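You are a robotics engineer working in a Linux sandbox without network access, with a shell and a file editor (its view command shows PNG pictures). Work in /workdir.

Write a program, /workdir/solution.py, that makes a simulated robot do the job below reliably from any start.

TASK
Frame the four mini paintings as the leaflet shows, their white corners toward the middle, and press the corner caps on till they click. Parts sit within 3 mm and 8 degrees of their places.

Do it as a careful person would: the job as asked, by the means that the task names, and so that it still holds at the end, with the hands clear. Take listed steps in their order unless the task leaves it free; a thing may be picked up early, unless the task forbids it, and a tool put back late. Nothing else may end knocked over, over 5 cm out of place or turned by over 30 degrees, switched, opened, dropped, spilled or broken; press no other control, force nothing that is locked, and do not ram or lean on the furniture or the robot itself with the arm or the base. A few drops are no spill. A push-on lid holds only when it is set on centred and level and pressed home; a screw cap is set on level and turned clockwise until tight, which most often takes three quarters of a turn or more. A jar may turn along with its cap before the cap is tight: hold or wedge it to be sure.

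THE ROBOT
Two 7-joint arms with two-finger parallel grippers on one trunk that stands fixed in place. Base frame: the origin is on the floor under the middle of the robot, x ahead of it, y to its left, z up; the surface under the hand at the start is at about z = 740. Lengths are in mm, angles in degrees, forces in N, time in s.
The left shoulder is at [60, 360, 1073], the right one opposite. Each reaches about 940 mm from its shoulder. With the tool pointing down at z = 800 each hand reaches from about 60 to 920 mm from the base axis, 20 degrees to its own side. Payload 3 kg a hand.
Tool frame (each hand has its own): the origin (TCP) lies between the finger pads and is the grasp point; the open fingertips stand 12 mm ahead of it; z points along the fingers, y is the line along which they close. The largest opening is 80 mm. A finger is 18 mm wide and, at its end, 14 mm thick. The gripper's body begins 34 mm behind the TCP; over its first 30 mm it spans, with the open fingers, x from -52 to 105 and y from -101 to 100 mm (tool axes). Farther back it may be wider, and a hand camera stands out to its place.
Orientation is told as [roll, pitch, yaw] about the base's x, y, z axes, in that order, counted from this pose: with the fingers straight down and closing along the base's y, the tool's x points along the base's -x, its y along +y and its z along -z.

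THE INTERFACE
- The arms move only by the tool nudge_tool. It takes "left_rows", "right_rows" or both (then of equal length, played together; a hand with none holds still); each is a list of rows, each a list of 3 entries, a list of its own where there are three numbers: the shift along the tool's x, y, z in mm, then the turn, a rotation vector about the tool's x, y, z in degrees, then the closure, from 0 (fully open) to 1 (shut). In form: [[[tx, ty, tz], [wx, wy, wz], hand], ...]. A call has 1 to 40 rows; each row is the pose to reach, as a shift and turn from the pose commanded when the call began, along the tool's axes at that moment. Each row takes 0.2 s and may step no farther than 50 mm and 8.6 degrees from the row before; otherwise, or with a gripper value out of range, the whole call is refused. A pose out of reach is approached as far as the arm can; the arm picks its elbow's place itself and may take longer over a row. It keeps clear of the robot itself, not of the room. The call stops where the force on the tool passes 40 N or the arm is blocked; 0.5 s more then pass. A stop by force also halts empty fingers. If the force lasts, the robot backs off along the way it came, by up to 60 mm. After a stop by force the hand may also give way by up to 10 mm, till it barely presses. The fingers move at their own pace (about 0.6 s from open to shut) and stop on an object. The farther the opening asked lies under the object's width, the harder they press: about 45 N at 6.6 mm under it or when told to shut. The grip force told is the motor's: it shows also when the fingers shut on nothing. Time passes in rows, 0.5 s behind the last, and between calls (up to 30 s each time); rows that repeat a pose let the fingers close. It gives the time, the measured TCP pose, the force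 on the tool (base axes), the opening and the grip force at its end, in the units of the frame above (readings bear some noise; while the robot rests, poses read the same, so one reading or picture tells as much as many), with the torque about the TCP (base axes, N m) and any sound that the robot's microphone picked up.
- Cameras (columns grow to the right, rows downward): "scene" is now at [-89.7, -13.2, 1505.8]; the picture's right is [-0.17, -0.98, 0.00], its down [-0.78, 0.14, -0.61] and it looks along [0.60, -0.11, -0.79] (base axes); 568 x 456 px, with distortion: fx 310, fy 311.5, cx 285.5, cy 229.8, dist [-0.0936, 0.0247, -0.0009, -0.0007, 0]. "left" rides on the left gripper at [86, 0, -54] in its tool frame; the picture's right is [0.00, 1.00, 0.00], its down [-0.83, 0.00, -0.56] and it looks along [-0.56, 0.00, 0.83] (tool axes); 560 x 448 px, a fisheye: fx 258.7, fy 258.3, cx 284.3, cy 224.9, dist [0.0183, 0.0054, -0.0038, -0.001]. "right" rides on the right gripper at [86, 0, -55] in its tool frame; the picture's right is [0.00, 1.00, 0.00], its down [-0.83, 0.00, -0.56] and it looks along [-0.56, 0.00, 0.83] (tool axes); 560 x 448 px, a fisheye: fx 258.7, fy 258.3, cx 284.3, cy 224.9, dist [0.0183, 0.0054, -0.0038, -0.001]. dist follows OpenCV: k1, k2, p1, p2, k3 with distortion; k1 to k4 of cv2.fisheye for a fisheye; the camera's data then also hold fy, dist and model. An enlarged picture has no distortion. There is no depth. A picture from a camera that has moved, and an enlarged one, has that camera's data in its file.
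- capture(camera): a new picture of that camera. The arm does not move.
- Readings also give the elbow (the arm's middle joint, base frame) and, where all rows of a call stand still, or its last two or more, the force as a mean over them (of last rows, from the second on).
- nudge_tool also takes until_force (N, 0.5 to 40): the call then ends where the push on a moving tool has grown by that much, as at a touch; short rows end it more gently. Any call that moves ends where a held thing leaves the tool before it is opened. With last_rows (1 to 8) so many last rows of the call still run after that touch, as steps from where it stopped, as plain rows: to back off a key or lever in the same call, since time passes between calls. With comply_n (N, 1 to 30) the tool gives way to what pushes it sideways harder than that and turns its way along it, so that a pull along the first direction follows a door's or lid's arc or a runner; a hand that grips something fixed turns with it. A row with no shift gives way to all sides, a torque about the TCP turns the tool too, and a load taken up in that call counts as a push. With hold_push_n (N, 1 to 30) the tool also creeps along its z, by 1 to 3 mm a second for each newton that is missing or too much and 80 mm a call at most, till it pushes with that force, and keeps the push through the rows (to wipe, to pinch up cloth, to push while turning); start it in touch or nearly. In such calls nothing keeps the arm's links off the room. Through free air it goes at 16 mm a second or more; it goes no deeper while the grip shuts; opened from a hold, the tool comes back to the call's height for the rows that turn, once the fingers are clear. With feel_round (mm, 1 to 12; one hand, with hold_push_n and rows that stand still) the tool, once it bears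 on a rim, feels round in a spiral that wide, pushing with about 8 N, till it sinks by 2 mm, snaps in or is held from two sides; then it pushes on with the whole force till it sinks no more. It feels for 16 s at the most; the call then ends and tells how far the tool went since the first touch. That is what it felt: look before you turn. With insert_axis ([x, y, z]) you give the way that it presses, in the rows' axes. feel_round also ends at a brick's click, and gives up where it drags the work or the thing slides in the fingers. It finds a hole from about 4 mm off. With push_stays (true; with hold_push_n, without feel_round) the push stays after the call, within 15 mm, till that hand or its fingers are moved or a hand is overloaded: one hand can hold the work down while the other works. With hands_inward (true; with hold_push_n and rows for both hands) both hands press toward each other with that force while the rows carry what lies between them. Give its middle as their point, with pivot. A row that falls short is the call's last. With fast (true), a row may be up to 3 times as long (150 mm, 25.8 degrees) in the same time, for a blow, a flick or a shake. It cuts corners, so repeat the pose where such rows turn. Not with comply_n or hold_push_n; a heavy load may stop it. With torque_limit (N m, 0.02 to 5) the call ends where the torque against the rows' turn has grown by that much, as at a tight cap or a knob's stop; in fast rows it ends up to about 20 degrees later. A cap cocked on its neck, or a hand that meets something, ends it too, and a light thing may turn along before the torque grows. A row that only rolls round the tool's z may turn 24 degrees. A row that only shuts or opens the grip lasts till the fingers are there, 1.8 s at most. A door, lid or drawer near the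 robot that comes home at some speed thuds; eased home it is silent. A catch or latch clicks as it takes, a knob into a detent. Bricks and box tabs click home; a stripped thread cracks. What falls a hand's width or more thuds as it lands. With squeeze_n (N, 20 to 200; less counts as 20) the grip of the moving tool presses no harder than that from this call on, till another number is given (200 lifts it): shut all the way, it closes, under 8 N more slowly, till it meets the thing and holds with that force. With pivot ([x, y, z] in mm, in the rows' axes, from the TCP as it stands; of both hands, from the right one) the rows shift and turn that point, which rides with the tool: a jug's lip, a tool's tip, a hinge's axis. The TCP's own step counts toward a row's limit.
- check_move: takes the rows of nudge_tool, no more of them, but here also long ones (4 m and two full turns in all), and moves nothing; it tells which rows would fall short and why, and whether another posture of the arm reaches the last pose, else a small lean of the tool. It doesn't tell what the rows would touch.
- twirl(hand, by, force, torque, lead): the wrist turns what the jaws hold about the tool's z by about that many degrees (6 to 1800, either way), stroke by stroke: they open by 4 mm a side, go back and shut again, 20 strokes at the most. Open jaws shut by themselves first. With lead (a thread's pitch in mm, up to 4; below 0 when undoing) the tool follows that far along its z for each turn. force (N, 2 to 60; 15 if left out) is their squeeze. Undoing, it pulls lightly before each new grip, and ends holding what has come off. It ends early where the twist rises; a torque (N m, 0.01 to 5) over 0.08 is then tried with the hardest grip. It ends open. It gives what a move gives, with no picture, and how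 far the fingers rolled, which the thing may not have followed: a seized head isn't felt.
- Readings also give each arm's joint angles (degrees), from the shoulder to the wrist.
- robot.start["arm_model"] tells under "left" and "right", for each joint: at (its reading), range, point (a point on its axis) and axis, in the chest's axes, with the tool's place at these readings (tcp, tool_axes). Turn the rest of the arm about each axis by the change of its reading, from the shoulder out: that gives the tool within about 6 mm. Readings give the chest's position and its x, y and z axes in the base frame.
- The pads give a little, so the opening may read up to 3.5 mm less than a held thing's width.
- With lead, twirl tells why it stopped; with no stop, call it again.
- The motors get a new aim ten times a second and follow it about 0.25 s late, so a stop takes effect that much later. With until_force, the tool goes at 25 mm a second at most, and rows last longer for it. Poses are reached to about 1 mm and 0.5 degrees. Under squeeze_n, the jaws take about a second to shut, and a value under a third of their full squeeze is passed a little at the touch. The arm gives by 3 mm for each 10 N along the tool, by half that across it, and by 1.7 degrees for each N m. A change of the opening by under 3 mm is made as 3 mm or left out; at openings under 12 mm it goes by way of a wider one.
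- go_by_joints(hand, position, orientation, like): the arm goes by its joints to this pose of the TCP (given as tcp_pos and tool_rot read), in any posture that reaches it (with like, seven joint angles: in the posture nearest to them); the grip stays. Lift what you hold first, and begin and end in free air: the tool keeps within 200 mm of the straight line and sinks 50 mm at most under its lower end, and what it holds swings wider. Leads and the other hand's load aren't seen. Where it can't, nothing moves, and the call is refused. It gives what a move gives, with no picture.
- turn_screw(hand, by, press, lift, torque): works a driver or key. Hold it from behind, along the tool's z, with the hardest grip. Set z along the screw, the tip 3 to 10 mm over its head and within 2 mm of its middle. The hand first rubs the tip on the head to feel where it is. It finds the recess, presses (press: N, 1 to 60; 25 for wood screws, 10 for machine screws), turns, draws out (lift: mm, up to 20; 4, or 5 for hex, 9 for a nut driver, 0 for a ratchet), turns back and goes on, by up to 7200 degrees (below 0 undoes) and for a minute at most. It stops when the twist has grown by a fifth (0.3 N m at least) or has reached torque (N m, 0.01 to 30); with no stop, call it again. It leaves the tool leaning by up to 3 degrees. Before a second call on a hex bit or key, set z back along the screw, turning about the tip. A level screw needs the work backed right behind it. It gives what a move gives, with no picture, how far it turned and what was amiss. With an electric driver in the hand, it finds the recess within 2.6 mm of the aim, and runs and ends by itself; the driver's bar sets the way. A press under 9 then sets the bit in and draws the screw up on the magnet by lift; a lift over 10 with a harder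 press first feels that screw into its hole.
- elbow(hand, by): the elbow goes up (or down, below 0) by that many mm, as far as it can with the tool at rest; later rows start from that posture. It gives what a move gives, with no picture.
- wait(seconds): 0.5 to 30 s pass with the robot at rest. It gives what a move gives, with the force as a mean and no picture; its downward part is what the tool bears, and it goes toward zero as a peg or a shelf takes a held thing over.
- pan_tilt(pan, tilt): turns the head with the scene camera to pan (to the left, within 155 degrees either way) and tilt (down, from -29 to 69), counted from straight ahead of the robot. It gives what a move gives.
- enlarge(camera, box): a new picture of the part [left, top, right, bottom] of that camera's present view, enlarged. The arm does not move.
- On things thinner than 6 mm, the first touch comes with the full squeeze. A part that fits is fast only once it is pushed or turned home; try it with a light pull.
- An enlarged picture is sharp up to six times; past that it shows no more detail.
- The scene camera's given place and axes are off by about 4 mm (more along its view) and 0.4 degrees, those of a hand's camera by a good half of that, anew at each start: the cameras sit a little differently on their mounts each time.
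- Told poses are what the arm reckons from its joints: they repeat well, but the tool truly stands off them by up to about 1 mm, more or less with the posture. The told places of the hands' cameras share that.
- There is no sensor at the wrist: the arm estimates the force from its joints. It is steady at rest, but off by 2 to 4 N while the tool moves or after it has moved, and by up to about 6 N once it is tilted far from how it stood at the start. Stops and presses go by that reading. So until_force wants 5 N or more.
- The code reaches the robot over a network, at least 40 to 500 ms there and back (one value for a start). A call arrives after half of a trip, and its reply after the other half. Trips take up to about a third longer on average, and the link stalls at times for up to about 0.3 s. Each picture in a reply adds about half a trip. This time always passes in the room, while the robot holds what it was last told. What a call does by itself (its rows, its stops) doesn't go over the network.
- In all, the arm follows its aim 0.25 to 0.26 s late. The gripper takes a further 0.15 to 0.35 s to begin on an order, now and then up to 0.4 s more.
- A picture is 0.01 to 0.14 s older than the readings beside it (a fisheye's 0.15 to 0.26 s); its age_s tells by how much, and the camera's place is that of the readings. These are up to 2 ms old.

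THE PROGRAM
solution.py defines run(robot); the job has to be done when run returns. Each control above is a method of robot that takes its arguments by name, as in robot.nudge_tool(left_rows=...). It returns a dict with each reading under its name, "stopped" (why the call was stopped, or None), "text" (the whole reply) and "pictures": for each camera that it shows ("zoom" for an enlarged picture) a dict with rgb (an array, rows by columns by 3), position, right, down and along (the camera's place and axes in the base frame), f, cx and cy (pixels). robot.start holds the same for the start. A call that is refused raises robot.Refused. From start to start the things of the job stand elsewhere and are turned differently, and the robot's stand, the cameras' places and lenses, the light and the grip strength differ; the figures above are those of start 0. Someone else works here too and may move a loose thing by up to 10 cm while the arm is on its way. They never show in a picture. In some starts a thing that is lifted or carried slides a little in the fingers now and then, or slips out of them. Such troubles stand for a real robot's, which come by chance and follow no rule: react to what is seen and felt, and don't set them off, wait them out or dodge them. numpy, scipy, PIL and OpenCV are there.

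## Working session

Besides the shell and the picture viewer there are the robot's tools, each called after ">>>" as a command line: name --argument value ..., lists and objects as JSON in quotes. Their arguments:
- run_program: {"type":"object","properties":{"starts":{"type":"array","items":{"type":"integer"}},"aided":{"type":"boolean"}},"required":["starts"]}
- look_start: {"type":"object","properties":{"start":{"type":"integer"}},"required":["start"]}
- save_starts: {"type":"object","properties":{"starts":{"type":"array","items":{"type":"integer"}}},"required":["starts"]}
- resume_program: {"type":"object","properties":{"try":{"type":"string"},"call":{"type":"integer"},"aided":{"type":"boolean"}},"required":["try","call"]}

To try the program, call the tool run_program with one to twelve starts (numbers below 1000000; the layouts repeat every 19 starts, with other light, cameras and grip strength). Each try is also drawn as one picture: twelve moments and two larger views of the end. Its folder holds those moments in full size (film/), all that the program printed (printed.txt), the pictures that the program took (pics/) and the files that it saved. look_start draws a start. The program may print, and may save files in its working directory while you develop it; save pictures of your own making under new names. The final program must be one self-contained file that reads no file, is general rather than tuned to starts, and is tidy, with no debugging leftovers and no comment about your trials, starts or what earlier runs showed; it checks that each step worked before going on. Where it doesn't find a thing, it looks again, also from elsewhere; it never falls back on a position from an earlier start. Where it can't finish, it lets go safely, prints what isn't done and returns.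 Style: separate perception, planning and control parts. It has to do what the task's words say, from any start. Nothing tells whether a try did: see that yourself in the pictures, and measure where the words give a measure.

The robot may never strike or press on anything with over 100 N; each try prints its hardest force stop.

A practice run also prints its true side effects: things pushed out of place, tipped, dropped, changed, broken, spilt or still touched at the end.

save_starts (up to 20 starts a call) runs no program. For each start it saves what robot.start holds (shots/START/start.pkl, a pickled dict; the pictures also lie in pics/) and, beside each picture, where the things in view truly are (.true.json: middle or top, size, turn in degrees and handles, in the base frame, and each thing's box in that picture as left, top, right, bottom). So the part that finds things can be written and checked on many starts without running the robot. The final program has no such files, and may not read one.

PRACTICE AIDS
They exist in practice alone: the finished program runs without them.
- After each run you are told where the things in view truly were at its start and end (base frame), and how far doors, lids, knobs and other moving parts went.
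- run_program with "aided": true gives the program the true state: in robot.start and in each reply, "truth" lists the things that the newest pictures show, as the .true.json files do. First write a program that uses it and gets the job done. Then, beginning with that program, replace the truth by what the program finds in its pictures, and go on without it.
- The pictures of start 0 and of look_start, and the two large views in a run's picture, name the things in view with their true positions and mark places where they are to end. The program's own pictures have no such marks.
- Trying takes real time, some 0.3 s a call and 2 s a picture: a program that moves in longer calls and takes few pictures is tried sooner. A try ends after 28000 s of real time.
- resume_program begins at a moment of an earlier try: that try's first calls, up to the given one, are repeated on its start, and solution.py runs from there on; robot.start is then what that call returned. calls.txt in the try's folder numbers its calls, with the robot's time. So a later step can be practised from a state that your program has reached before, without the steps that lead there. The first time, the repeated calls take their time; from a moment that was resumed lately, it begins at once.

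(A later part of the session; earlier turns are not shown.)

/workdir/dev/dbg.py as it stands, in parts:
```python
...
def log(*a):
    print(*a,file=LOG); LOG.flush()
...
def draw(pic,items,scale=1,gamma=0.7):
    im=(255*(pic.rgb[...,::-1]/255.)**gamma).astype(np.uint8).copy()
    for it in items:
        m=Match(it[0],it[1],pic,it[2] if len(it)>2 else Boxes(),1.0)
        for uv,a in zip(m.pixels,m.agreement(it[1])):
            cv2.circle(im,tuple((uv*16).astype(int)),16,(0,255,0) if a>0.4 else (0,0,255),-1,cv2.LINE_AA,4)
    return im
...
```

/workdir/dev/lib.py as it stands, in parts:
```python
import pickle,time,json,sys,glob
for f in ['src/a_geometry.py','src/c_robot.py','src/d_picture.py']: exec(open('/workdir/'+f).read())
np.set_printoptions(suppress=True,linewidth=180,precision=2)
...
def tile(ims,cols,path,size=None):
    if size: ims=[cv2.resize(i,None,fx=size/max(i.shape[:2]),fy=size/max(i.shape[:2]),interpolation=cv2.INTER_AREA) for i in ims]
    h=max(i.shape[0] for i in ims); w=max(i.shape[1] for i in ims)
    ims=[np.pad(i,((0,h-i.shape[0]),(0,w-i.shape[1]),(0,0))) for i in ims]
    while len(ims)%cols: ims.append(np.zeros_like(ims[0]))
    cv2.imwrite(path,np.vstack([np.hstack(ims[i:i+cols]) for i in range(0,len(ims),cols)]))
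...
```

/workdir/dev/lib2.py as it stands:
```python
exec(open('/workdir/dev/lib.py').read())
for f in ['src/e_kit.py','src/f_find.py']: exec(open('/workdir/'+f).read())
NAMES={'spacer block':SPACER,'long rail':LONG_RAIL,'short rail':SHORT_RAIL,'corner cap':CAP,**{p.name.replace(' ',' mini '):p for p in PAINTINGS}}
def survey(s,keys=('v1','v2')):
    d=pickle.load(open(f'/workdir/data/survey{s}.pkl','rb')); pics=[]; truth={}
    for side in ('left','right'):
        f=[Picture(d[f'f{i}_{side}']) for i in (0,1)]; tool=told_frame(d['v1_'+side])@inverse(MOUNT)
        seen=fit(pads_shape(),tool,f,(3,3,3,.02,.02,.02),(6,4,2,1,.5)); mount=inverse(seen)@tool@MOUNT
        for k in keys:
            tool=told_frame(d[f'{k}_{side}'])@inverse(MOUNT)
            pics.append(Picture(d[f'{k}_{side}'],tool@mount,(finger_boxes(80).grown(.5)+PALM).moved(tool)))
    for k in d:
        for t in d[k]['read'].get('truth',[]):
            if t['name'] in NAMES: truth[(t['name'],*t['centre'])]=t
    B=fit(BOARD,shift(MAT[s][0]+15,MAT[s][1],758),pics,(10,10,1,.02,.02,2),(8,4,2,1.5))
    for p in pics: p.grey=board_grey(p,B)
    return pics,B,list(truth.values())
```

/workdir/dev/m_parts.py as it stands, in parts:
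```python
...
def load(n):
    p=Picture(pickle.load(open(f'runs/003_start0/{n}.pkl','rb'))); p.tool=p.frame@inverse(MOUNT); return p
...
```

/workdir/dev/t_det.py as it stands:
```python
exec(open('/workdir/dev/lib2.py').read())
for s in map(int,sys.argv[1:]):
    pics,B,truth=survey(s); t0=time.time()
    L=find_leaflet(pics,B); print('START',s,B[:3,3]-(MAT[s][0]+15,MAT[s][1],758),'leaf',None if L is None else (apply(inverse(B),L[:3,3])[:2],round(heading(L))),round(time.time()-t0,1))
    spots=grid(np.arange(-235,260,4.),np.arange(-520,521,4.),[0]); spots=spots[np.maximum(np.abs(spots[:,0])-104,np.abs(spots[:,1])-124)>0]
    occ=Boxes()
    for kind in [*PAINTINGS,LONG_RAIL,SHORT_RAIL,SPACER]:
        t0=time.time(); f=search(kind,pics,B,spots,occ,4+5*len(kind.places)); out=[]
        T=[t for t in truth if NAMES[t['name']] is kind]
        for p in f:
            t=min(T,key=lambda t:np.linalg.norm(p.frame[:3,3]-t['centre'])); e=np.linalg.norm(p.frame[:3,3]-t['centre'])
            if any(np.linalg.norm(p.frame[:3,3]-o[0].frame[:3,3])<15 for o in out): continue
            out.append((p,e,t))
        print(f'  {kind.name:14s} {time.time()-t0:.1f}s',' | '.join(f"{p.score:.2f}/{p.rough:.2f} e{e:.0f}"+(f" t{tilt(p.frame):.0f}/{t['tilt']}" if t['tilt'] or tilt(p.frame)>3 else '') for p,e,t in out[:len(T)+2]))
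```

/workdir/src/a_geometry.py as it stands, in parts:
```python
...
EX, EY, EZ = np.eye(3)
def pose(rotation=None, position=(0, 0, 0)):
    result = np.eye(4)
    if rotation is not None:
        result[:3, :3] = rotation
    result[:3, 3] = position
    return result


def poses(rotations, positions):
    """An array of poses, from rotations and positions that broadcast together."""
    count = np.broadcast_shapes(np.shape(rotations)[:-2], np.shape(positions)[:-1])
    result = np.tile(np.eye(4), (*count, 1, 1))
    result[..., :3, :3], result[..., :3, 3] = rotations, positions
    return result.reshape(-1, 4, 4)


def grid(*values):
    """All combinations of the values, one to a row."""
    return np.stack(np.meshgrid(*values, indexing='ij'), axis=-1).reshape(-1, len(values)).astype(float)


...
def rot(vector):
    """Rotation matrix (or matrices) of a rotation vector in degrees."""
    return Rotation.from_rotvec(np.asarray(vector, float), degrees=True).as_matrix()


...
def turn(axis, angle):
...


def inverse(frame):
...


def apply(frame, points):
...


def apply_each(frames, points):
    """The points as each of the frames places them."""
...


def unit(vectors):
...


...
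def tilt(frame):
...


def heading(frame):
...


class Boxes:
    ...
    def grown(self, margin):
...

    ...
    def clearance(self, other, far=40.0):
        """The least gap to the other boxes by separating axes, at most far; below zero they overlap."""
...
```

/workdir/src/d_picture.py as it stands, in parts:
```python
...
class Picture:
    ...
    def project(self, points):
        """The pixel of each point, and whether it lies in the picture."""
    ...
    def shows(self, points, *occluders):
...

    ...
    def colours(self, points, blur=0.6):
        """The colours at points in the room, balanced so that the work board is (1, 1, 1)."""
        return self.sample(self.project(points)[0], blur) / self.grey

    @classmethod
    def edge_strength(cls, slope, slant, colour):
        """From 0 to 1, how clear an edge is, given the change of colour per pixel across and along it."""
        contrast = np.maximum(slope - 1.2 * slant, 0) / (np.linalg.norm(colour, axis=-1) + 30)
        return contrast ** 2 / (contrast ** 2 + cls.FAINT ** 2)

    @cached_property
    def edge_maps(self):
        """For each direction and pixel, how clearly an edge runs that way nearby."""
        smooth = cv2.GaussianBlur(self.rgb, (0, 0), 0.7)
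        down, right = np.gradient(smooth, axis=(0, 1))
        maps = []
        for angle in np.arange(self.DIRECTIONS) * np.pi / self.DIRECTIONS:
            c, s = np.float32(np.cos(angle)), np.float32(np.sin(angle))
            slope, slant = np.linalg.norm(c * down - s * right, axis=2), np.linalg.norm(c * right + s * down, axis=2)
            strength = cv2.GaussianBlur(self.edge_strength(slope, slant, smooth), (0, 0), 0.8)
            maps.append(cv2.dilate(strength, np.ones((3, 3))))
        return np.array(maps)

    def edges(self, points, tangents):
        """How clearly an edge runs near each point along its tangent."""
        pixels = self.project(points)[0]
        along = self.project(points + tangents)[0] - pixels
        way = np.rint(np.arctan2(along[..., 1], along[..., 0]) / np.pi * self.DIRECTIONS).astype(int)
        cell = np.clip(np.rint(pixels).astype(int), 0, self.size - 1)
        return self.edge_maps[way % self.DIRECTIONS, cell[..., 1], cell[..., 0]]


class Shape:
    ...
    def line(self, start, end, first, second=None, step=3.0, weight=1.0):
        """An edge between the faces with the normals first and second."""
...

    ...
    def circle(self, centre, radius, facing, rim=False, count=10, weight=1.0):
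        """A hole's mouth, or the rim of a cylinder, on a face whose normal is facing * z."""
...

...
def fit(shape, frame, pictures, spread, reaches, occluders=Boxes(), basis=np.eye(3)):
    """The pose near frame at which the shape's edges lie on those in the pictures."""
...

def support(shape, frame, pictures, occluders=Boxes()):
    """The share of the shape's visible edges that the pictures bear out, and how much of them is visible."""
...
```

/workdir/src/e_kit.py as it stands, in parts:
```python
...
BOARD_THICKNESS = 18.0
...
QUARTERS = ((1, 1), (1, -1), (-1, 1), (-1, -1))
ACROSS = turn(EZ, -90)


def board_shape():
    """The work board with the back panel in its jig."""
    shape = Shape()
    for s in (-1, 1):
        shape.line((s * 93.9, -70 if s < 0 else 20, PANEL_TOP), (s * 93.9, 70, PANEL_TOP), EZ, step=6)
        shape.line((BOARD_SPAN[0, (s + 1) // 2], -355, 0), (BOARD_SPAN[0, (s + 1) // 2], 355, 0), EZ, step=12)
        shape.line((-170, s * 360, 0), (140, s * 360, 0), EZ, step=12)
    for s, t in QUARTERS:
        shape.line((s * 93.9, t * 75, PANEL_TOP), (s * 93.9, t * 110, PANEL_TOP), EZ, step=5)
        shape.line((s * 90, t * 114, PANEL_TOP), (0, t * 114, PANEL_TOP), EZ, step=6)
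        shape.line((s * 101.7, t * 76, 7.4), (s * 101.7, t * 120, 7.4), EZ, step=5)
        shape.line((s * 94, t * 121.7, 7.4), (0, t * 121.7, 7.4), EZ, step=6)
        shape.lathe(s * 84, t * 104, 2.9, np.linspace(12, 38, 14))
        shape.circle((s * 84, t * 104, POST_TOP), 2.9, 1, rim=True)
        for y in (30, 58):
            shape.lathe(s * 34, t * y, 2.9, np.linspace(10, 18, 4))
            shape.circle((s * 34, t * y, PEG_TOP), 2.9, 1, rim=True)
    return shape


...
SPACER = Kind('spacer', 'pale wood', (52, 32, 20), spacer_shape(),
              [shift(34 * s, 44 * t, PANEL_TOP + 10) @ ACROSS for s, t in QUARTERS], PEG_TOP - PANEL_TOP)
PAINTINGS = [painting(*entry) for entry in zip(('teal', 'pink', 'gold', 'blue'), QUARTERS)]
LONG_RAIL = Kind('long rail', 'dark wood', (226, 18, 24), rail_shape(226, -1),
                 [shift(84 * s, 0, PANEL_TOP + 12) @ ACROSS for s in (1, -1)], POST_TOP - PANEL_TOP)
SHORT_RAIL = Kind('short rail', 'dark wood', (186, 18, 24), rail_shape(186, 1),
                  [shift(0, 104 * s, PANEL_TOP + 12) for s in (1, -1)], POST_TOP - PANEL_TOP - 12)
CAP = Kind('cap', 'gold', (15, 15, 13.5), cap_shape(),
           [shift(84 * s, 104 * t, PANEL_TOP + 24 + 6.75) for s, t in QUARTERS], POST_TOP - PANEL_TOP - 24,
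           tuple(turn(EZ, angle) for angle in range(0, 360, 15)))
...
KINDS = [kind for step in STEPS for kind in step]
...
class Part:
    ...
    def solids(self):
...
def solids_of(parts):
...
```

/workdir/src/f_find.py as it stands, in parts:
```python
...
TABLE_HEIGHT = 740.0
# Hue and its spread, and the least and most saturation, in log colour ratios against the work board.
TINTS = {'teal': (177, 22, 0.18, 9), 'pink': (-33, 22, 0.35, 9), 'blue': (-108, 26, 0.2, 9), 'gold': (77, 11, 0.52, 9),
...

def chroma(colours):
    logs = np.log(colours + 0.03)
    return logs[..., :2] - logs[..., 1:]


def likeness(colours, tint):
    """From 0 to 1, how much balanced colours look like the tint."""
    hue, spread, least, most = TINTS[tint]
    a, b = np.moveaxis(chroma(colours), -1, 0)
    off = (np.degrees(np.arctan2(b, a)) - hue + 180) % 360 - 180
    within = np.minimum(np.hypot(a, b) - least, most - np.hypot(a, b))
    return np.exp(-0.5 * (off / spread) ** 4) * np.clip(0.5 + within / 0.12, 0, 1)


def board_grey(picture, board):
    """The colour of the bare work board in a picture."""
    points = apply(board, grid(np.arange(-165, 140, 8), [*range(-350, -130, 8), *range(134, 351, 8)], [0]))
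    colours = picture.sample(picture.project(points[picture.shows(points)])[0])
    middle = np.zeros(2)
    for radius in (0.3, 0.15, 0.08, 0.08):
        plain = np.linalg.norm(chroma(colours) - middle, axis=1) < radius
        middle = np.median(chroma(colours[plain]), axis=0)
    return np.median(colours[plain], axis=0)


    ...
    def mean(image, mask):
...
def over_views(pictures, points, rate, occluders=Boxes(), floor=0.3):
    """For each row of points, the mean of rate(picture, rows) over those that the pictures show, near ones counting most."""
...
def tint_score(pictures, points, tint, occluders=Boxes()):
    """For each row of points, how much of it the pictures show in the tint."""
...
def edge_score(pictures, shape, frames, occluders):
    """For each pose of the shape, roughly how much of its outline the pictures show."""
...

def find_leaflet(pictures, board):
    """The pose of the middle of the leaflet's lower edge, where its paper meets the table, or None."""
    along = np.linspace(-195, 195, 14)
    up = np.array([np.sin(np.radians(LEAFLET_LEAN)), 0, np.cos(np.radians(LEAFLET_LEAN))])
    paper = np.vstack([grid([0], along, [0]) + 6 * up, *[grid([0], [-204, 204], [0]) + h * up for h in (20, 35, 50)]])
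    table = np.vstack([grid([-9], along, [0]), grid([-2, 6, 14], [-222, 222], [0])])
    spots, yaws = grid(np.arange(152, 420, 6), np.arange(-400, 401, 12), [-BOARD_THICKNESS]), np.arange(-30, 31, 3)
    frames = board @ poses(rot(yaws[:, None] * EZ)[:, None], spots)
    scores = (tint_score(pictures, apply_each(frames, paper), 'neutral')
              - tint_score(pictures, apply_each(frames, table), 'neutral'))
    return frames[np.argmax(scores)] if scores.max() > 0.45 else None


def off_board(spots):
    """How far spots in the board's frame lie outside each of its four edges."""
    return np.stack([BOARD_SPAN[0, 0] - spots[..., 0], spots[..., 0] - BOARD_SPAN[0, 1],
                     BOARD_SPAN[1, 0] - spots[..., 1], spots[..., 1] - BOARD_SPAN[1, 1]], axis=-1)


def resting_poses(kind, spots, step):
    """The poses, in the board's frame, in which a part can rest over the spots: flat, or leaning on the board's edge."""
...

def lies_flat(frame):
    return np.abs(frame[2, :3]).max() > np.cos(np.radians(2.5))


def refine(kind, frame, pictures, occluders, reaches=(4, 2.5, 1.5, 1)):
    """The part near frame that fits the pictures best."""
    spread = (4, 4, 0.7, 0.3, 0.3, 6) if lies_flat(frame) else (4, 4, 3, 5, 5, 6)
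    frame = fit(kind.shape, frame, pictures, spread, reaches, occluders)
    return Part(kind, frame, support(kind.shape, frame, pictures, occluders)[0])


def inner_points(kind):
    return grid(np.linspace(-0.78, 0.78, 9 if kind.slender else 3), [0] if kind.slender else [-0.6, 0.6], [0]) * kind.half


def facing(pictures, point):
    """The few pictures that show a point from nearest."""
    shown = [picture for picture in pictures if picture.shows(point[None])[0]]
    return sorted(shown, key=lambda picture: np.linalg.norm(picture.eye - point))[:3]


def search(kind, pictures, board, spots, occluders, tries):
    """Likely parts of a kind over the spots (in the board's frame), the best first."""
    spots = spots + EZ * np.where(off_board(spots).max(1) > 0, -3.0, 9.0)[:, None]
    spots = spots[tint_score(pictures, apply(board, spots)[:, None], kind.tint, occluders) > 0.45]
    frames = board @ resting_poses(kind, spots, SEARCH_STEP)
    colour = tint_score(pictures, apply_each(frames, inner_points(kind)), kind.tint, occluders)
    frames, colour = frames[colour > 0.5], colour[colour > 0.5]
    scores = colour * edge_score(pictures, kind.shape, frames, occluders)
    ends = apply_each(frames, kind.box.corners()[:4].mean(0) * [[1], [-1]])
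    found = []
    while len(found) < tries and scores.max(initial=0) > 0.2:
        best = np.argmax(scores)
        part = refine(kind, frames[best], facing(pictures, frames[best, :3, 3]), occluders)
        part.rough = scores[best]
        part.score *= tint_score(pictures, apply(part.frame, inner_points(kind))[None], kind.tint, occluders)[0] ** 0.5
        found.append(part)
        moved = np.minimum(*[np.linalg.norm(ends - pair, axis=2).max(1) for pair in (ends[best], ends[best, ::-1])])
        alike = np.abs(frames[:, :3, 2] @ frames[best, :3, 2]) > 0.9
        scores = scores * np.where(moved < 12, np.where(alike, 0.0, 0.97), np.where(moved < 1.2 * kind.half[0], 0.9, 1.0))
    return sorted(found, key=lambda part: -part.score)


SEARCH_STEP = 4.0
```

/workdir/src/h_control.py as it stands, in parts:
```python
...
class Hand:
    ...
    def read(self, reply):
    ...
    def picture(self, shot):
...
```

```bash
cd /workdir; cat > dev/m_col.py <<'EOF'
exec(open('/workdir/dev/lib2.py').read())
import collections
S=collections.defaultdict(list); ims=[]
rng=np.random.default_rng(0)
for s in range(19):
    pics,B,truth=survey(s)
    pickle.dump((pics,B,truth),open(f'/tmp/s{s}.pkl','wb'))
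    for p in pics:
        def add(name,pts):
            pts=pts[p.shows(pts)&(np.linalg.norm(pts-p.eye,axis=1)<450)]
            if len(pts): S[name].append(p.colours(pts,1.0))
        add('table',apply(B,np.column_stack([rng.uniform(-170,240,100),rng.choice([-1,1],100)*rng.uniform(440,500,100),np.full(100,-18)])))
        add('table near',apply(B,np.column_stack([rng.uniform(-205,-180,50),rng.uniform(-360,360,50),np.full(50,-18)])))
        for t in truth:
            T=pose(rot(EZ*t['yaw']),t['centre']); h=np.array(t['size'])/2; n=t['name']+(' off' if t['centre'][2]<766 or t['tilt'] else '')
            if 'rail' in n: add(n[n.index('rail'):],apply(T,np.column_stack([rng.uniform(-30,30,20),rng.uniform(-2,2,20),np.zeros(20)])))
            elif 'spacer' in n: add(n,apply(T,rng.uniform(-6,6,(20,3))))
    if s in (10,13,7):
        for p in pics[:4]:
            c=chroma(cv2.GaussianBlur(p.rgb,(0,0),1)/p.grey); ims.append(np.clip((c[...,0]-0.1)*255/0.25,0,255).astype(np.uint8)[...,None].repeat(3,2))
tile(ims,4,'v/a.jpg',420)
for n in sorted(S):
    c=np.log(np.vstack(S[n])+0.03); f=np.column_stack([c[:,0]-c[:,1],c[:,1]-c[:,2],c.mean(1)]); f=np.column_stack([f,np.degrees(np.arctan2(f[:,1],f[:,0]))])
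    print(f'{n:18s}',len(f),*[np.percentile(f[:,i],[3,20,50,80,97]).round(2) for i in range(4)])
EOF
python3 dev/m_col.py
```

```text
rail               2360 [0.26 0.28 0.3  0.33 0.36] [0.28 0.36 0.41 0.47 0.52] [-0.42 -0.31  0.    0.17  0.33] [46.13 51.02 53.94 55.36 56.87]
rail off           680 [0.24 0.29 0.33 0.35 0.39] [0.28 0.37 0.5  0.53 0.58] [-0.73 -0.46 -0.3   0.09  0.43] [48.49 53.33 55.6  57.05 58.87]
spacer block       2684 [0.16 0.19 0.21 0.24 0.26] [0.24 0.31 0.37 0.41 0.45] [-0.13  0.06  0.21  0.33  0.54] [53.74 57.15 59.7  60.98 63.  ]
spacer block off   421 [0.16 0.19 0.22 0.24 0.29] [0.3  0.34 0.4  0.46 0.53] [-0.62 -0.19  0.18  0.3   0.51] [58.25 59.94 61.61 62.68 63.87]
table              772 [-0.01  0.16  0.19  0.21  0.22] [0.22 0.28 0.32 0.36 0.37] [0.01 0.09 0.38 0.57 0.67] [56.77 58.57 59.79 60.91 92.91]
table near         1771 [-0.01  0.16  0.19  0.2   0.23] [0.   0.22 0.3  0.34 0.41] [-0.41 -0.06  0.14  0.32  0.49] [ 0.74 54.49 57.9  59.89 69.56]
```

View /workdir/v/a.jpg

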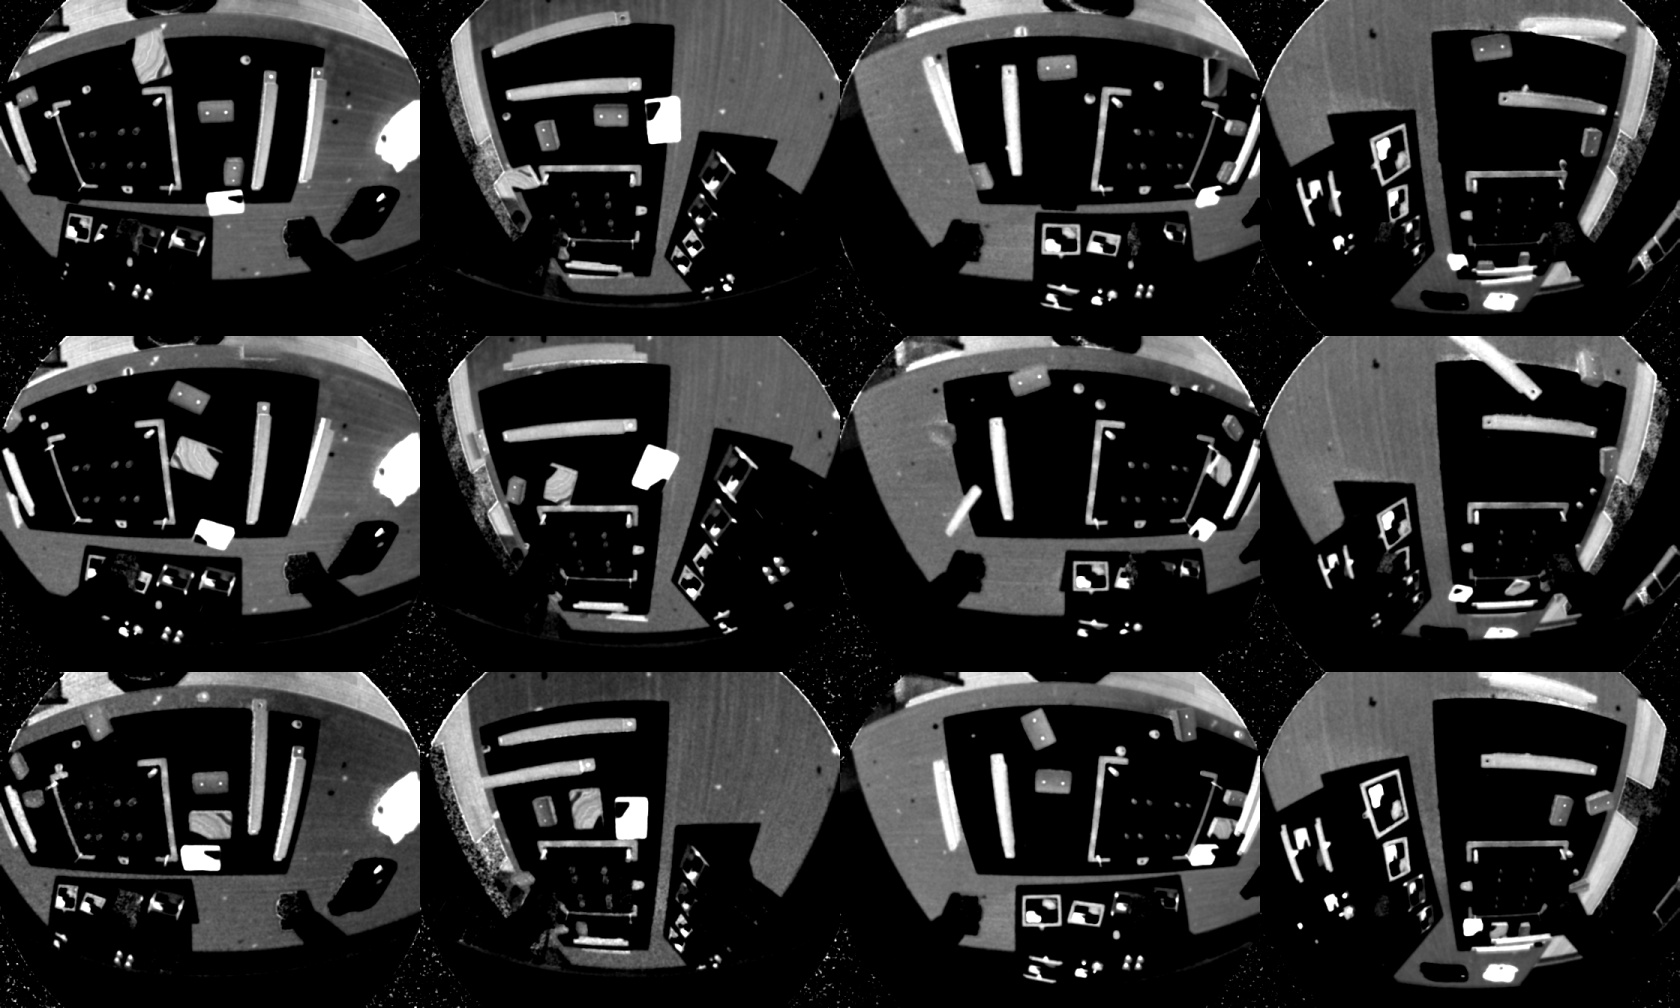

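```bash
cd /workdir; python3 - <<'EOF'
s=open('src/f_find.py').read()
a=s.index('# Hue and its'); b=s.index('def chroma')
s=s[:a]+'''SEARCH_STEP = 4.0
# The ranges of log(red / green) and log(green / blue), measured against the bare work board.
TINTS = {'teal': ((-9, -0.18), (-0.12, 0.25)), 'pink': ((0.33, 9), (-9, -0.2)), 'blue': ((-0.8, 0.02), (-9, -0.2)),
         'gold': ((0.08, 0.5), (0.62, 9)), 'dark wood': ((0.24, 0.46), (0.2, 0.7)),
         'pale wood': ((0.12, 0.32), (0.18, 0.6)), 'neutral': ((-0.1, 0.11), (-0.12, 0.16))}


'''+s[b:]
a=s.index('    hue, spread, least'); b=s.index('def board_grey')
s=s[:a]+'''    low, high = np.transpose(TINTS[tint])
    ratios = chroma(colours)
    return np.clip(0.5 + np.minimum(ratios - low, high - ratios).min(-1) / 0.05, 0, 1)


'''+s[b:]
a=s.index('def find_leaflet'); b=s.index('def off_board')
s=s[:a]+'''def hole_score(pictures, holes, frames, occluders):
    """For each pose, how dark the pictures are where its holes, which open along z, should show."""
    points = apply_each(frames, holes)

    def rate(picture, rows):
        upward = np.sum(unit(picture.eye - frames[rows, :3, 3]) * frames[rows, :3, 2], axis=1)
        return picture.dark_spots(points[rows]), upward[:, None] * np.sign(holes[:, 2]) > 0.25

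    return over_views(pictures, points, rate, occluders, floor=0.1)


def find_leaflet(pictures, board):
    """The pose of the middle of the leaflet's lower edge, where its paper meets the table, or None."""
    xs, ys = np.arange(150, 380, 4), np.arange(-600, 601, 4)
    points = apply(board, grid(xs, ys, [-BOARD_THICKNESS]))[:, None]
    paper = (tint_score(pictures, points, 'neutral') - tint_score(pictures, points, 'pale wood')).reshape(len(xs), -1)
    along = np.linspace(-200, 200, 30)
    inside = np.vstack([grid([7], along, [0]), grid([12, 18, 24], [-202, -196, 196, 202], [0])])
    outside = np.vstack([grid([-7], along, [0]), grid([-2, 4, 10], [-232, -224, 224, 232], [0])])
    frames = poses(rot(np.arange(-24, 25, 2)[:, None] * EZ)[:, None],
                   grid(np.arange(156, 320, 4), np.arange(-320, 321, 8), [-BOARD_THICKNESS]))

    def mean(marks):
        cells = np.rint((apply_each(frames, marks)[..., :2] - (xs[0], ys[0])) / 4).astype(int)
        return paper[tuple(np.moveaxis(np.clip(cells, 0, np.array(paper.shape) - 1), -1, 0))].mean(1)

    scores = mean(inside) - mean(outside)
    find_leaflet.score = scores.max()
    return board @ frames[np.argmax(scores)] if scores.max() > 0.6 else None


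'''+s[b:]
s=s.replace('''    colour = tint_score(pictures, apply_each(frames, inner_points(kind)), kind.tint, occluders)
''','''    if kind is SPACER:
        frames = frames[hole_score(pictures, SPACER_HOLES, frames, occluders) > 0.25]
    colour = tint_score(pictures, apply_each(frames, inner_points(kind)), kind.tint, occluders)
    search.count = len(frames), (colour > 0.5).sum()
''')
s=s.replace('''

SEARCH_STEP = 4.0
''','\n',1) if s.count('SEARCH_STEP = 4.0')>1 and False else s
s=s[:s.rindex('\n\nSEARCH_STEP = 4.0')]
open('src/f_find.py','w').write(s)
s=open('src/d_picture.py').read()
s=s.replace('''    def edges(self, points, tangents):''','''    @cached_property
    def spot_map(self):
        """For each pixel, how clearly a small dark spot lies nearby."""
        light = np.log(cv2.GaussianBlur(self.rgb.mean(2), (0, 0), 0.7) + 4)
        lines = [np.ones((1, 15)), np.ones((15, 1)), np.eye(11), np.eye(11)[::-1]]
        depth = np.min([cv2.morphologyEx(light, cv2.MORPH_BLACKHAT, line.astype(np.uint8)) for line in lines], axis=0)
        return cv2.dilate(np.clip(depth / 0.4 - 0.2, 0, 1), np.ones((5, 5)))

    def cells(self, pixels):
        return tuple(np.moveaxis(np.clip(np.rint(pixels).astype(int), 0, self.size - 1), -1, 0)[::-1])

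    def dark_spots(self, points):
        return self.spot_map[self.cells(self.project(points)[0])]

    def edges(self, points, tangents):''')
s=s.replace('''        cell = np.clip(np.rint(pixels).astype(int), 0, self.size - 1)
        return self.edge_maps[way % self.DIRECTIONS, cell[..., 1], cell[..., 0]]''','''        return self.edge_maps[(way % self.DIRECTIONS, *self.cells(pixels))]''')
open('src/d_picture.py','w').write(s)
s=open('src/e_kit.py').read()
s=s.replace('''    for s, t in QUARTERS:
        shape.circle((s * 14, 0, t * 10), 3.5, t)''','''    for hole in SPACER_HOLES:
        shape.circle(hole, 3.5, np.sign(hole[2]))''')
s=s.replace("ACROSS = turn(EZ, -90)\n","SPACER_HOLES = grid([-14, 14], [0], [-10, 10])\nACROSS = turn(EZ, -90)\n")
open('src/e_kit.py','w').write(s)
s=open('dev/t_det.py').read()
s=s.replace("pics,B,truth=survey(s)","pics,B,truth=pickle.load(open(f'/tmp/s{s}.pkl','rb'))").replace("-235,260","-215,260").replace("s'  ,' | '","s'").replace("{time.time()-t0:.1f}s'","{time.time()-t0:.1f}s {search.count[0]//1000}k {search.count[1]//1000}k'").replace("round(heading(L)))","round(heading(L)),round(find_leaflet.score,2))")
open('dev/t_det.py','w').write(s)
EOF
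python3 dev/t_det.py 10 0 9
```

```text
START 10 [-1.01 -1.22 -0.88] leaf (array([220.,  64.]), -4, np.float64(1.99)) 0.5
  teal painting  1.0s 11k 6k 0.48/0.64 e1 | 0.16/0.30 e16 t90/0 | 0.14/0.25 e25 t90/0
  pink painting  0.7s 12k 6k 0.47/0.47 e2 | 0.14/0.28 e22 t90/0 | 0.13/0.24 e17 t64/0
  gold painting  0.6s 17k 5k 0.46/0.70 e2 | 0.19/0.29 e20 t90/0 | 0.12/0.50 e570 t90/0
  blue painting  0.6s 12k 5k 0.57/0.70 e1 | 0.25/0.32 e23 t90/0 | 0.17/0.24 e23
  long rail      5.4s 471k 46k 0.63/0.78 e3 | 0.46/0.53 e541 t180/0 | 0.43/0.53 e3 t90/90 | 0.41/0.48 e541 t180/0
  short rail     5.9s 469k 60k 0.58/0.75 e1 | 0.52/0.73 e539 | 0.48/0.59 e539 | 0.41/0.57 e655 t90/0
  spacer         5.1s 21k 16k 0.63/0.51 e1 | 0.59/0.67 e2 t90/90 | 0.59/0.83 e2 | 0.47/0.71 e2 t31/30 | 0.30/0.41 e48 t39/90 | 0.19/0.48 e171 t90/90
START 0 [-1.64 -0.94 -1.82] leaf (array([224., -32.]), 0, np.float64(2.0)) 0.4
  teal painting  0.8s 11k 5k 0.47/0.56 e3 | 0.15/0.28 e18 t90/0
  pink painting  0.6s 10k 5k 0.63/0.74 e3 | 0.30/0.47 e24 t90/0 | 0.24/0.26 e16
  gold painting  0.6s 15k 4k 0.60/0.30 e3 | 0.23/0.35 e18 t90/0 | 0.21/0.28 e25
  blue painting  0.7s 15k 9k 0.61/0.75 e1 t28/24 | 0.18/0.37 e31 t62/24 | 0.17/0.36 e16 t0/24
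  long rail      4.3s 364k 34k 0.69/0.70 e4 | 0.66/0.78 e4 | 0.52/0.44 e15 t180/0 | 0.45/0.62 e540 t180/0
  short rail     4.5s 362k 44k 0.57/0.65 e540 | 0.55/0.70 e1 | 0.53/0.49 e595 | 0.52/0.81 e2
  spacer         5.3s 19k 14k 0.65/0.81 e3 | 0.63/0.79 e2 | 0.57/0.39 e2 | 0.52/0.77 e2 | 0.22/0.48 e176 t90/0 | 0.21/0.39 e156 t90/0
START 9 [-1.76  1.04 -1.18] leaf (array([216.,   8.]), 2, np.float64(1.99)) 0.4
  teal painting  0.9s 11k 6k 0.56/0.43 e1 | 0.20/0.24 e17 t90/0
  pink painting  0.6s 10k 4k 0.51/0.75 e2 | 0.19/0.32 e16 t90/0
  gold painting  0.6s 16k 5k 0.59/0.80 e2 | 0.21/0.37 e18 t90/0 | 0.13/0.34 e615 t90/0
  blue painting  0.6s 12k 5k 0.63/0.72 e1 | 0.26/0.38 e23 t90/0 | 0.21/0.32 e19
  long rail      3.9s 356k 24k 0.72/0.72 e2 | 0.71/0.80 e2 | 0.53/0.45 e19 t180/0 | 0.43/0.52 e595 t180/0
  short rail     4.0s 354k 32k 0.59/0.75 e541 | 0.58/0.75 e2 | 0.56/0.61 e542 | 0.55/0.49 e597
  spacer         5.4s 24k 18k 0.68/0.76 e2 t34/33 | 0.64/0.76 e2 | 0.50/0.76 e1 | 0.31/0.48 e1 t31/35 | 0.30/0.59 e104 t90/33 | 0.21/0.52 e136 t90/33
```

```bash
cd /workdir; python3 - <<'EOF'
s=open('src/f_find.py').read()
a=s.index('def lies_flat')
s=s[:a]+'''def lies_flat(frame):
    return np.abs(frame[2, :3]).max() > np.cos(np.radians(2.5))


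def nearest_views(pictures, point):
    shown = [picture for picture in pictures if picture.shows(point[None])[0]]
    return sorted(shown, key=lambda picture: np.linalg.norm(picture.eye - point))[:3]


def inner_points(kind):
    """Points well inside a part."""
    if kind.slender:
        return grid(np.linspace(-0.78, 0.78, 9), [0], [0]) * kind.half
    return grid([-0.7, 0, 0.7], [-0.55, 0.55], [0]) * kind.half


def judge(kind, frame, pictures, occluders):
    """A part at frame, scored by how well its edges, colour, holes and ends show in the pictures."""
    def tinted(points, *others):
        return tint_score(pictures, apply(frame, points)[:, None], kind.tint, sum(others, occluders))

    score = support(kind.shape, frame, pictures, occluders)[0] * tinted(inner_points(kind)).mean() ** 0.5
    if kind is SPACER:
        score *= 0.6 + 0.4 * hole_score(pictures, SPACER_HOLES, frame[None], occluders)[0]
    if kind.slender:
        ends = grid([-1, 1], [0], [0]) * kind.half + kind.solids.frames[0, :3, 3]
        score *= 0.6 + 0.4 * tinted(ends * (0.95, 1, 1)).min()
        score *= 1.0 - 0.4 * tinted(ends * (1.1, 1, 1), kind.solids.moved(frame).grown(2)).max()
    return Part(kind, frame, score)


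def refine(kind, frame, pictures, occluders, reaches=(4, 2.5, 1.5, 1)):
    """The part near frame that fits the pictures best."""
    spread = (4, 4, 0.7, 0.3, 0.3, 6) if lies_flat(frame) else (4, 4, 3, 5, 5, 6)
    return judge(kind, fit(kind.shape, frame, pictures, spread, reaches, occluders), pictures, occluders)


def search(kind, pictures, board, spots, occluders, tries):
    """Likely parts of a kind over the spots (in the board's frame)."""
    spots = spots + EZ * np.where(off_board(spots).max(1) > 0, -3.0, 9.0)[:, None]
    spots = spots[tint_score(pictures, apply(board, spots)[:, None], kind.tint, occluders) > 0.45]
    frames = board @ resting_poses(kind, spots, SEARCH_STEP)
    if kind is SPACER:
        frames = frames[hole_score(pictures, SPACER_HOLES, frames, occluders) > 0.25]
    points = inner_points(kind)
    frames = frames[tint_score(pictures, apply_each(frames, points[[0, -1]]), kind.tint) > 0.35]
    colour = tint_score(pictures, apply_each(frames, points), kind.tint, occluders)
    best = np.argsort(-colour)[:min(40000, np.sum(colour > 0.5))]
    frames = frames[best]
    scores = colour[best] * edge_score(pictures, kind.shape, frames, occluders)
    ends = apply_each(frames, grid([-1, 1], [0], [0]) * kind.half)
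    found = []
    while len(found) < tries and scores.max(initial=0) > 0.15:
        best = np.argmax(scores)
        found.append(refine(kind, frames[best], nearest_views(pictures, frames[best, :3, 3]), occluders))
        moved = np.minimum(*[np.linalg.norm(ends - pair, axis=2).max(1) for pair in (ends[best], ends[best, ::-1])])
        alike = frames[:, :3, 2] @ frames[best, :3, 2] > 0.95
        scores = scores * np.where(moved < 0.7 * kind.half[0], np.where(alike & (moved < 9), 0.0, 0.85), 1.0)
    return found


def search_caps(pictures, board, spots, occluders):
    """Small golden blobs over the spots, as upright caps."""
    spots = spots + EZ * (CAP.half[2] - BOARD_THICKNESS * (off_board(spots).max(1) > 0))[:, None]
    ring = rot(np.arange(0, 360, 45)[:, None] * EZ) @ EX
    frames = board @ poses(np.eye(3), spots)
    inside = tint_score(pictures, apply_each(frames, 4.5 * ring), 'gold', occluders)
    frames, inside = frames[inside > 0.25], inside[inside > 0.25]
    scores = inside - 1.5 * tint_score(pictures, apply_each(frames, 17 * ring), 'gold', occluders)
    found = []
    while scores.max(initial=0) > 0.15:
        best = np.argmax(scores)
        distance = np.linalg.norm(frames[:, :2, 3] - frames[best, :2, 3], axis=1)
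        weights = np.maximum(scores - 0.6 * scores[best], 0) * (distance < 9)
        frame = frames[best].copy()
        frame[:2, 3] = weights @ frames[:, :2, 3] / weights.sum()
        found.append(Part(CAP, frame, 0.5 * scores[best]))
        scores[distance < 14] = 0
    return found


def whiteness(kind, frame, pictures, occluders):
    """How white a painting's white corner shows if it is at frame; a third where no picture shows that face."""
    points = apply(frame, kind.white_corner * np.array([[1, 1, 1], [0.88, 1, 1], [1, 0.82, 1], [1.08, 1.1, 1]]))
    facing = [picture for picture in pictures if unit(picture.eye - points[0]) @ frame[:3, 2] > 0.2]

    def rate(picture, rows):
        colours = picture.colours(points[rows, None])
        return likeness(colours, 'neutral') * np.clip((colours.mean(-1) - 0.8) / 0.5, 0, 1), 1.0

    shown = any(picture.shows(points, occluders).any() for picture in facing)
    return over_views(facing, points[:, None], rate, occluders).mean() if shown else 0.3


def oriented(part, pictures, board, occluders, before=None):
    """The part with its top side settled, which its outline leaves open.

    A painting tells it by its white corner. A spacer is taken to have kept its top side if it was seen before,
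    and else to have it up or, having tipped off the board, away from the board.
    """
    frames = [part.frame @ turn(axis, 180) for axis in (np.zeros(3), EX, EY, EZ)]
    if part.kind.white_corner:
        part.frame = max(frames, key=lambda frame: whiteness(part.kind, frame, pictures, occluders))
    elif part.kind is SPACER:
        outward = board[:3, :3] @ (-EX, EX, -EY, EY)[np.argmax(off_board(apply(inverse(board), part.frame[:3, 3])))]
        top = EZ + 0.3 * outward + (0 if before is None else 0.8 * before[:3, 2])
        part.frame = max(frames[:2], key=lambda frame: frame[:3, 2] @ top)
    return part


def find_parts(pictures, board, spots, wanted, known):
    """The best parts over the spots that the pictures show of the wanted kinds (a list with one entry a part)."""
    found = []
    for group in (PAINTINGS, [LONG_RAIL, SHORT_RAIL], [SPACER], [CAP]):
        occluders, candidates = solids_of(known + found), []
        for kind in group:
            if kind in wanted:
                candidates += (search_caps(pictures, board, spots, occluders) if kind is CAP else
                               search(kind, pictures, board, spots, occluders, 5 + 5 * wanted.count(kind)))
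        find_parts.all += candidates
        for part in sorted(candidates, key=lambda part: -part.score):
            needed = sum(other.kind is part.kind for other in found) < wanted.count(part.kind)
            if needed and part.score > 0.15 and part.solids.clearance(solids_of(known + found)) > -4:
                found.append(oriented(part, pictures, board, occluders))
    return found
find_parts.all=[]
'''
open('src/f_find.py','w').write(s)
EOF
cat > dev/t_det.py <<'EOF'
exec(open('/workdir/dev/lib2.py').read())
for s in map(int,sys.argv[1:]):
    pics,B,truth=pickle.load(open(f'/tmp/s{s}.pkl','rb')); t0=time.time()
    L=find_leaflet(pics,B)
    spots=grid(np.arange(-215,260,4.),np.arange(-520,521,4.),[0]); spots=spots[np.maximum(np.abs(spots[:,0]-4)-112,np.abs(spots[:,1])-126)>0]
    find_parts.all=[]
    f=find_parts(pics,B,spots,[k for k in KINDS for _ in k.places],[]); out=[]
    for p in f:
        T=[t for t in truth if NAMES[t['name']] is p.kind]
        t=min(T,key=lambda t:np.linalg.norm(p.frame[:3,3]-t['centre'])); e=np.linalg.norm(p.frame[:3,3]-t['centre'])
        dy=(heading(p.frame)-t['yaw']+180)%360-180
        if not p.kind.white_corner: dy=(dy+90)%180-90
        dt=tilt(p.frame)-t['tilt']
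        if p.kind is CAP: dy=dt=0
        if e>5 or abs(dy)>4 or abs(dt)>5 or p.score<0.3: out.append(f"{p.kind.name} {p.score:.2f} e{e:.0f} y{dy:.0f} t{tilt(p.frame):.0f}/{t['tilt']}")
    false={}
    for p in find_parts.all:
        if min(np.linalg.norm(p.frame[:3,3]-t['centre']) for t in truth if NAMES[t['name']] is p.kind)>30: false[p.kind.name[:6]]=max(false.get(p.kind.name[:6],0),round(float(p.score),2))
    print(s,len(f),f'{time.time()-t0:.0f}s','leaf',apply(inverse(B),L[:3,3])[:2],round(heading(L)),round(find_leaflet.score,1),out,'FALSE',{k:v for k,v in false.items() if v>0.15},flush=True)
EOF
export OMP_NUM_THREADS=1 OPENBLAS_NUM_THREADS=1; (python3 dev/t_det.py 0 1 2 3 4 5 6 7 8 9 > /tmp/o1 2>&1 &  python3 dev/t_det.py 10 11 12 13 14 15 16 17 18 > /tmp/o2 2>&1; wait); cat /tmp/o1 /tmp/o2
```

```text
0 16 24s leaf [224. -32.] 0 2.0 ['cap 0.30 e313 y0 t0/0'] FALSE {'blue p': 0.16, 'long r': 0.27, 'short ': 0.36, 'spacer': 0.17, 'cap': 0.3}
1 16 24s leaf [216. -56.] -12 2.0 [] FALSE {'gold p': 0.16, 'long r': 0.29, 'short ': 0.33, 'spacer': 0.24, 'cap': 0.35}
2 16 21s leaf [188.  32.] -6 1.9 ['cap 0.31 e320 y0 t0/0'] FALSE {'long r': 0.28, 'short ': 0.26, 'spacer': 0.16, 'cap': 0.31}
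3 16 24s leaf [208.  40.] -6 2.0 ['short rail 0.31 e1 y-0 t180/0', 'long rail 0.17 e5 y2 t0/0', 'cap 0.47 e101 y0 t0/0'] FALSE {'long r': 0.29, 'short ': 0.31, 'spacer': 0.2, 'cap': 0.47}
4 16 23s leaf [224.  32.] -8 2.0 [] FALSE {'gold p': 0.26, 'long r': 0.27, 'short ': 0.44, 'spacer': 0.2, 'cap': 0.32}
5 16 26s leaf [212. -96.] 6 2.0 ['long rail 0.27 e18 y-4 t180/17'] FALSE {'long r': 0.28, 'short ': 0.3, 'cap': 0.16}
6 16 25s leaf [208. 128.] -10 1.9 ['blue painting 0.42 e6 y1 t0/0', 'long rail 0.48 e5 y-1 t0/0', 'short rail 0.44 e6 y-1 t17/14', 'short rail 0.22 e11 y0 t90/0', 'cap 0.44 e5 y0 t0/90', 'cap 0.44 e5 y0 t0/0', 'cap 0.42 e6 y0 t0/0'] FALSE {'gold p': 0.16, 'long r': 0.26, 'short ': 0.28, 'spacer': 0.17, 'cap': 0.28}
7 16 23s leaf [200. -24.] -2 2.0 [] FALSE {'long r': 0.23, 'short ': 0.28, 'cap': 0.33}
8 16 25s leaf [ 212. -112.] 8 1.9 ['short rail 0.37 e2 y-1 t61/90', 'cap 0.30 e2 y0 t0/87'] FALSE {'long r': 0.21, 'short ': 0.31, 'spacer': 0.19, 'cap': 0.21}
9 16 20s leaf [216.   8.] 2 2.0 [] FALSE {'teal p': 0.23, 'long r': 0.26, 'short ': 0.35, 'cap': 0.33}
10 16 24s leaf [220.  64.] -4 2.0 [] FALSE {'long r': 0.28, 'short ': 0.31, 'spacer': 0.2, 'cap': 0.3}
11 16 23s leaf [216. -72.] -12 2.0 ['spacer 0.44 e2 y1 t37/47'] FALSE {'teal p': 0.2, 'long r': 0.2, 'short ': 0.46, 'spacer': 0.16, 'cap': 0.35}
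12 16 22s leaf [216.  32.] -6 1.9 ['long rail 0.32 e6 y-0 t90/0', 'cap 0.41 e386 y0 t0/0'] FALSE {'teal p': 0.2, 'long r': 0.29, 'short ': 0.34, 'cap': 0.41}
13 16 24s leaf [184. -64.] 2 2.0 ['long rail 0.50 e3 y0 t180/0'] FALSE {'teal p': 0.23, 'long r': 0.25, 'short ': 0.35, 'spacer': 0.18, 'cap': 0.35}
14 16 23s leaf [188.  88.] -4 2.0 [] FALSE {'long r': 0.26, 'short ': 0.26, 'spacer': 0.19, 'cap': 0.23}
15 16 24s leaf [208.  56.] 6 1.9 ['short rail 0.25 e3 y-1 t0/0'] FALSE {'long r': 0.25, 'short ': 0.32, 'cap': 0.41}
16 16 25s leaf [224.  24.] -12 2.0 [] FALSE {'long r': 0.29, 'short ': 0.35, 'spacer': 0.22, 'cap': 0.27}
17 16 22s leaf [220. -32.] 10 1.9 [] FALSE {'gold p': 0.21, 'long r': 0.23, 'short ': 0.41, 'spacer': 0.19}
18 16 25s leaf [ 196. -104.] 4 2.0 ['cap 0.41 e441 y0 t0/87'] FALSE {'long r': 0.24, 'short ': 0.34, 'spacer': 0.19, 'cap': 0.41}
```

```bash
cd /workdir; cat > dev/t_show.py <<'EOF'
exec(open('/workdir/dev/lib2.py').read())
ims=[]
for a in sys.argv[1:]:
    s,vs=a.split(':'); pics,B,truth=pickle.load(open(f'/tmp/s{s}.pkl','rb'))
    spots=grid(np.arange(-215,260,4.),np.arange(-520,521,4.),[0]); spots=spots[np.maximum(np.abs(spots[:,0]-4)-112,np.abs(spots[:,1])-126)>0]
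    f=find_parts(pics,B,spots,[k for k in KINDS for _ in k.places],[])
    print(s,B[:3,3],[apply(inverse(B),p.frame[:3,3]).round(0) for p in f if p.kind is CAP])
    for v in vs: ims.append(draw(pics[int(v)],[(p.kind.shape,p.frame) for p in f],1.5)[:520])
tile(ims,2,'v/a.jpg')
EOF
export OMP_NUM_THREADS=1; python3 dev/t_show.py 3:01 6:23 12:01
```

```text
3 [500.75 -81.05 757.25] [array([-195., -236.,  -11.]), array([189.,  71., -11.]), array([142., -80.,   7.]), array([237., -58., -11.])]
6 [699.41 -28.08 753.78] [array([-138.,  116.,    7.]), array([-184.,  -28.,  -11.]), array([-188.,   93.,  -11.]), array([-163.,  271.,    7.])]
12 [448.82 -31.31 756.27] [array([-133., -123.,    7.]), array([-125.,   89.,    7.]), array([248., -67., -11.]), array([-166.,   83.,    7.])]
```

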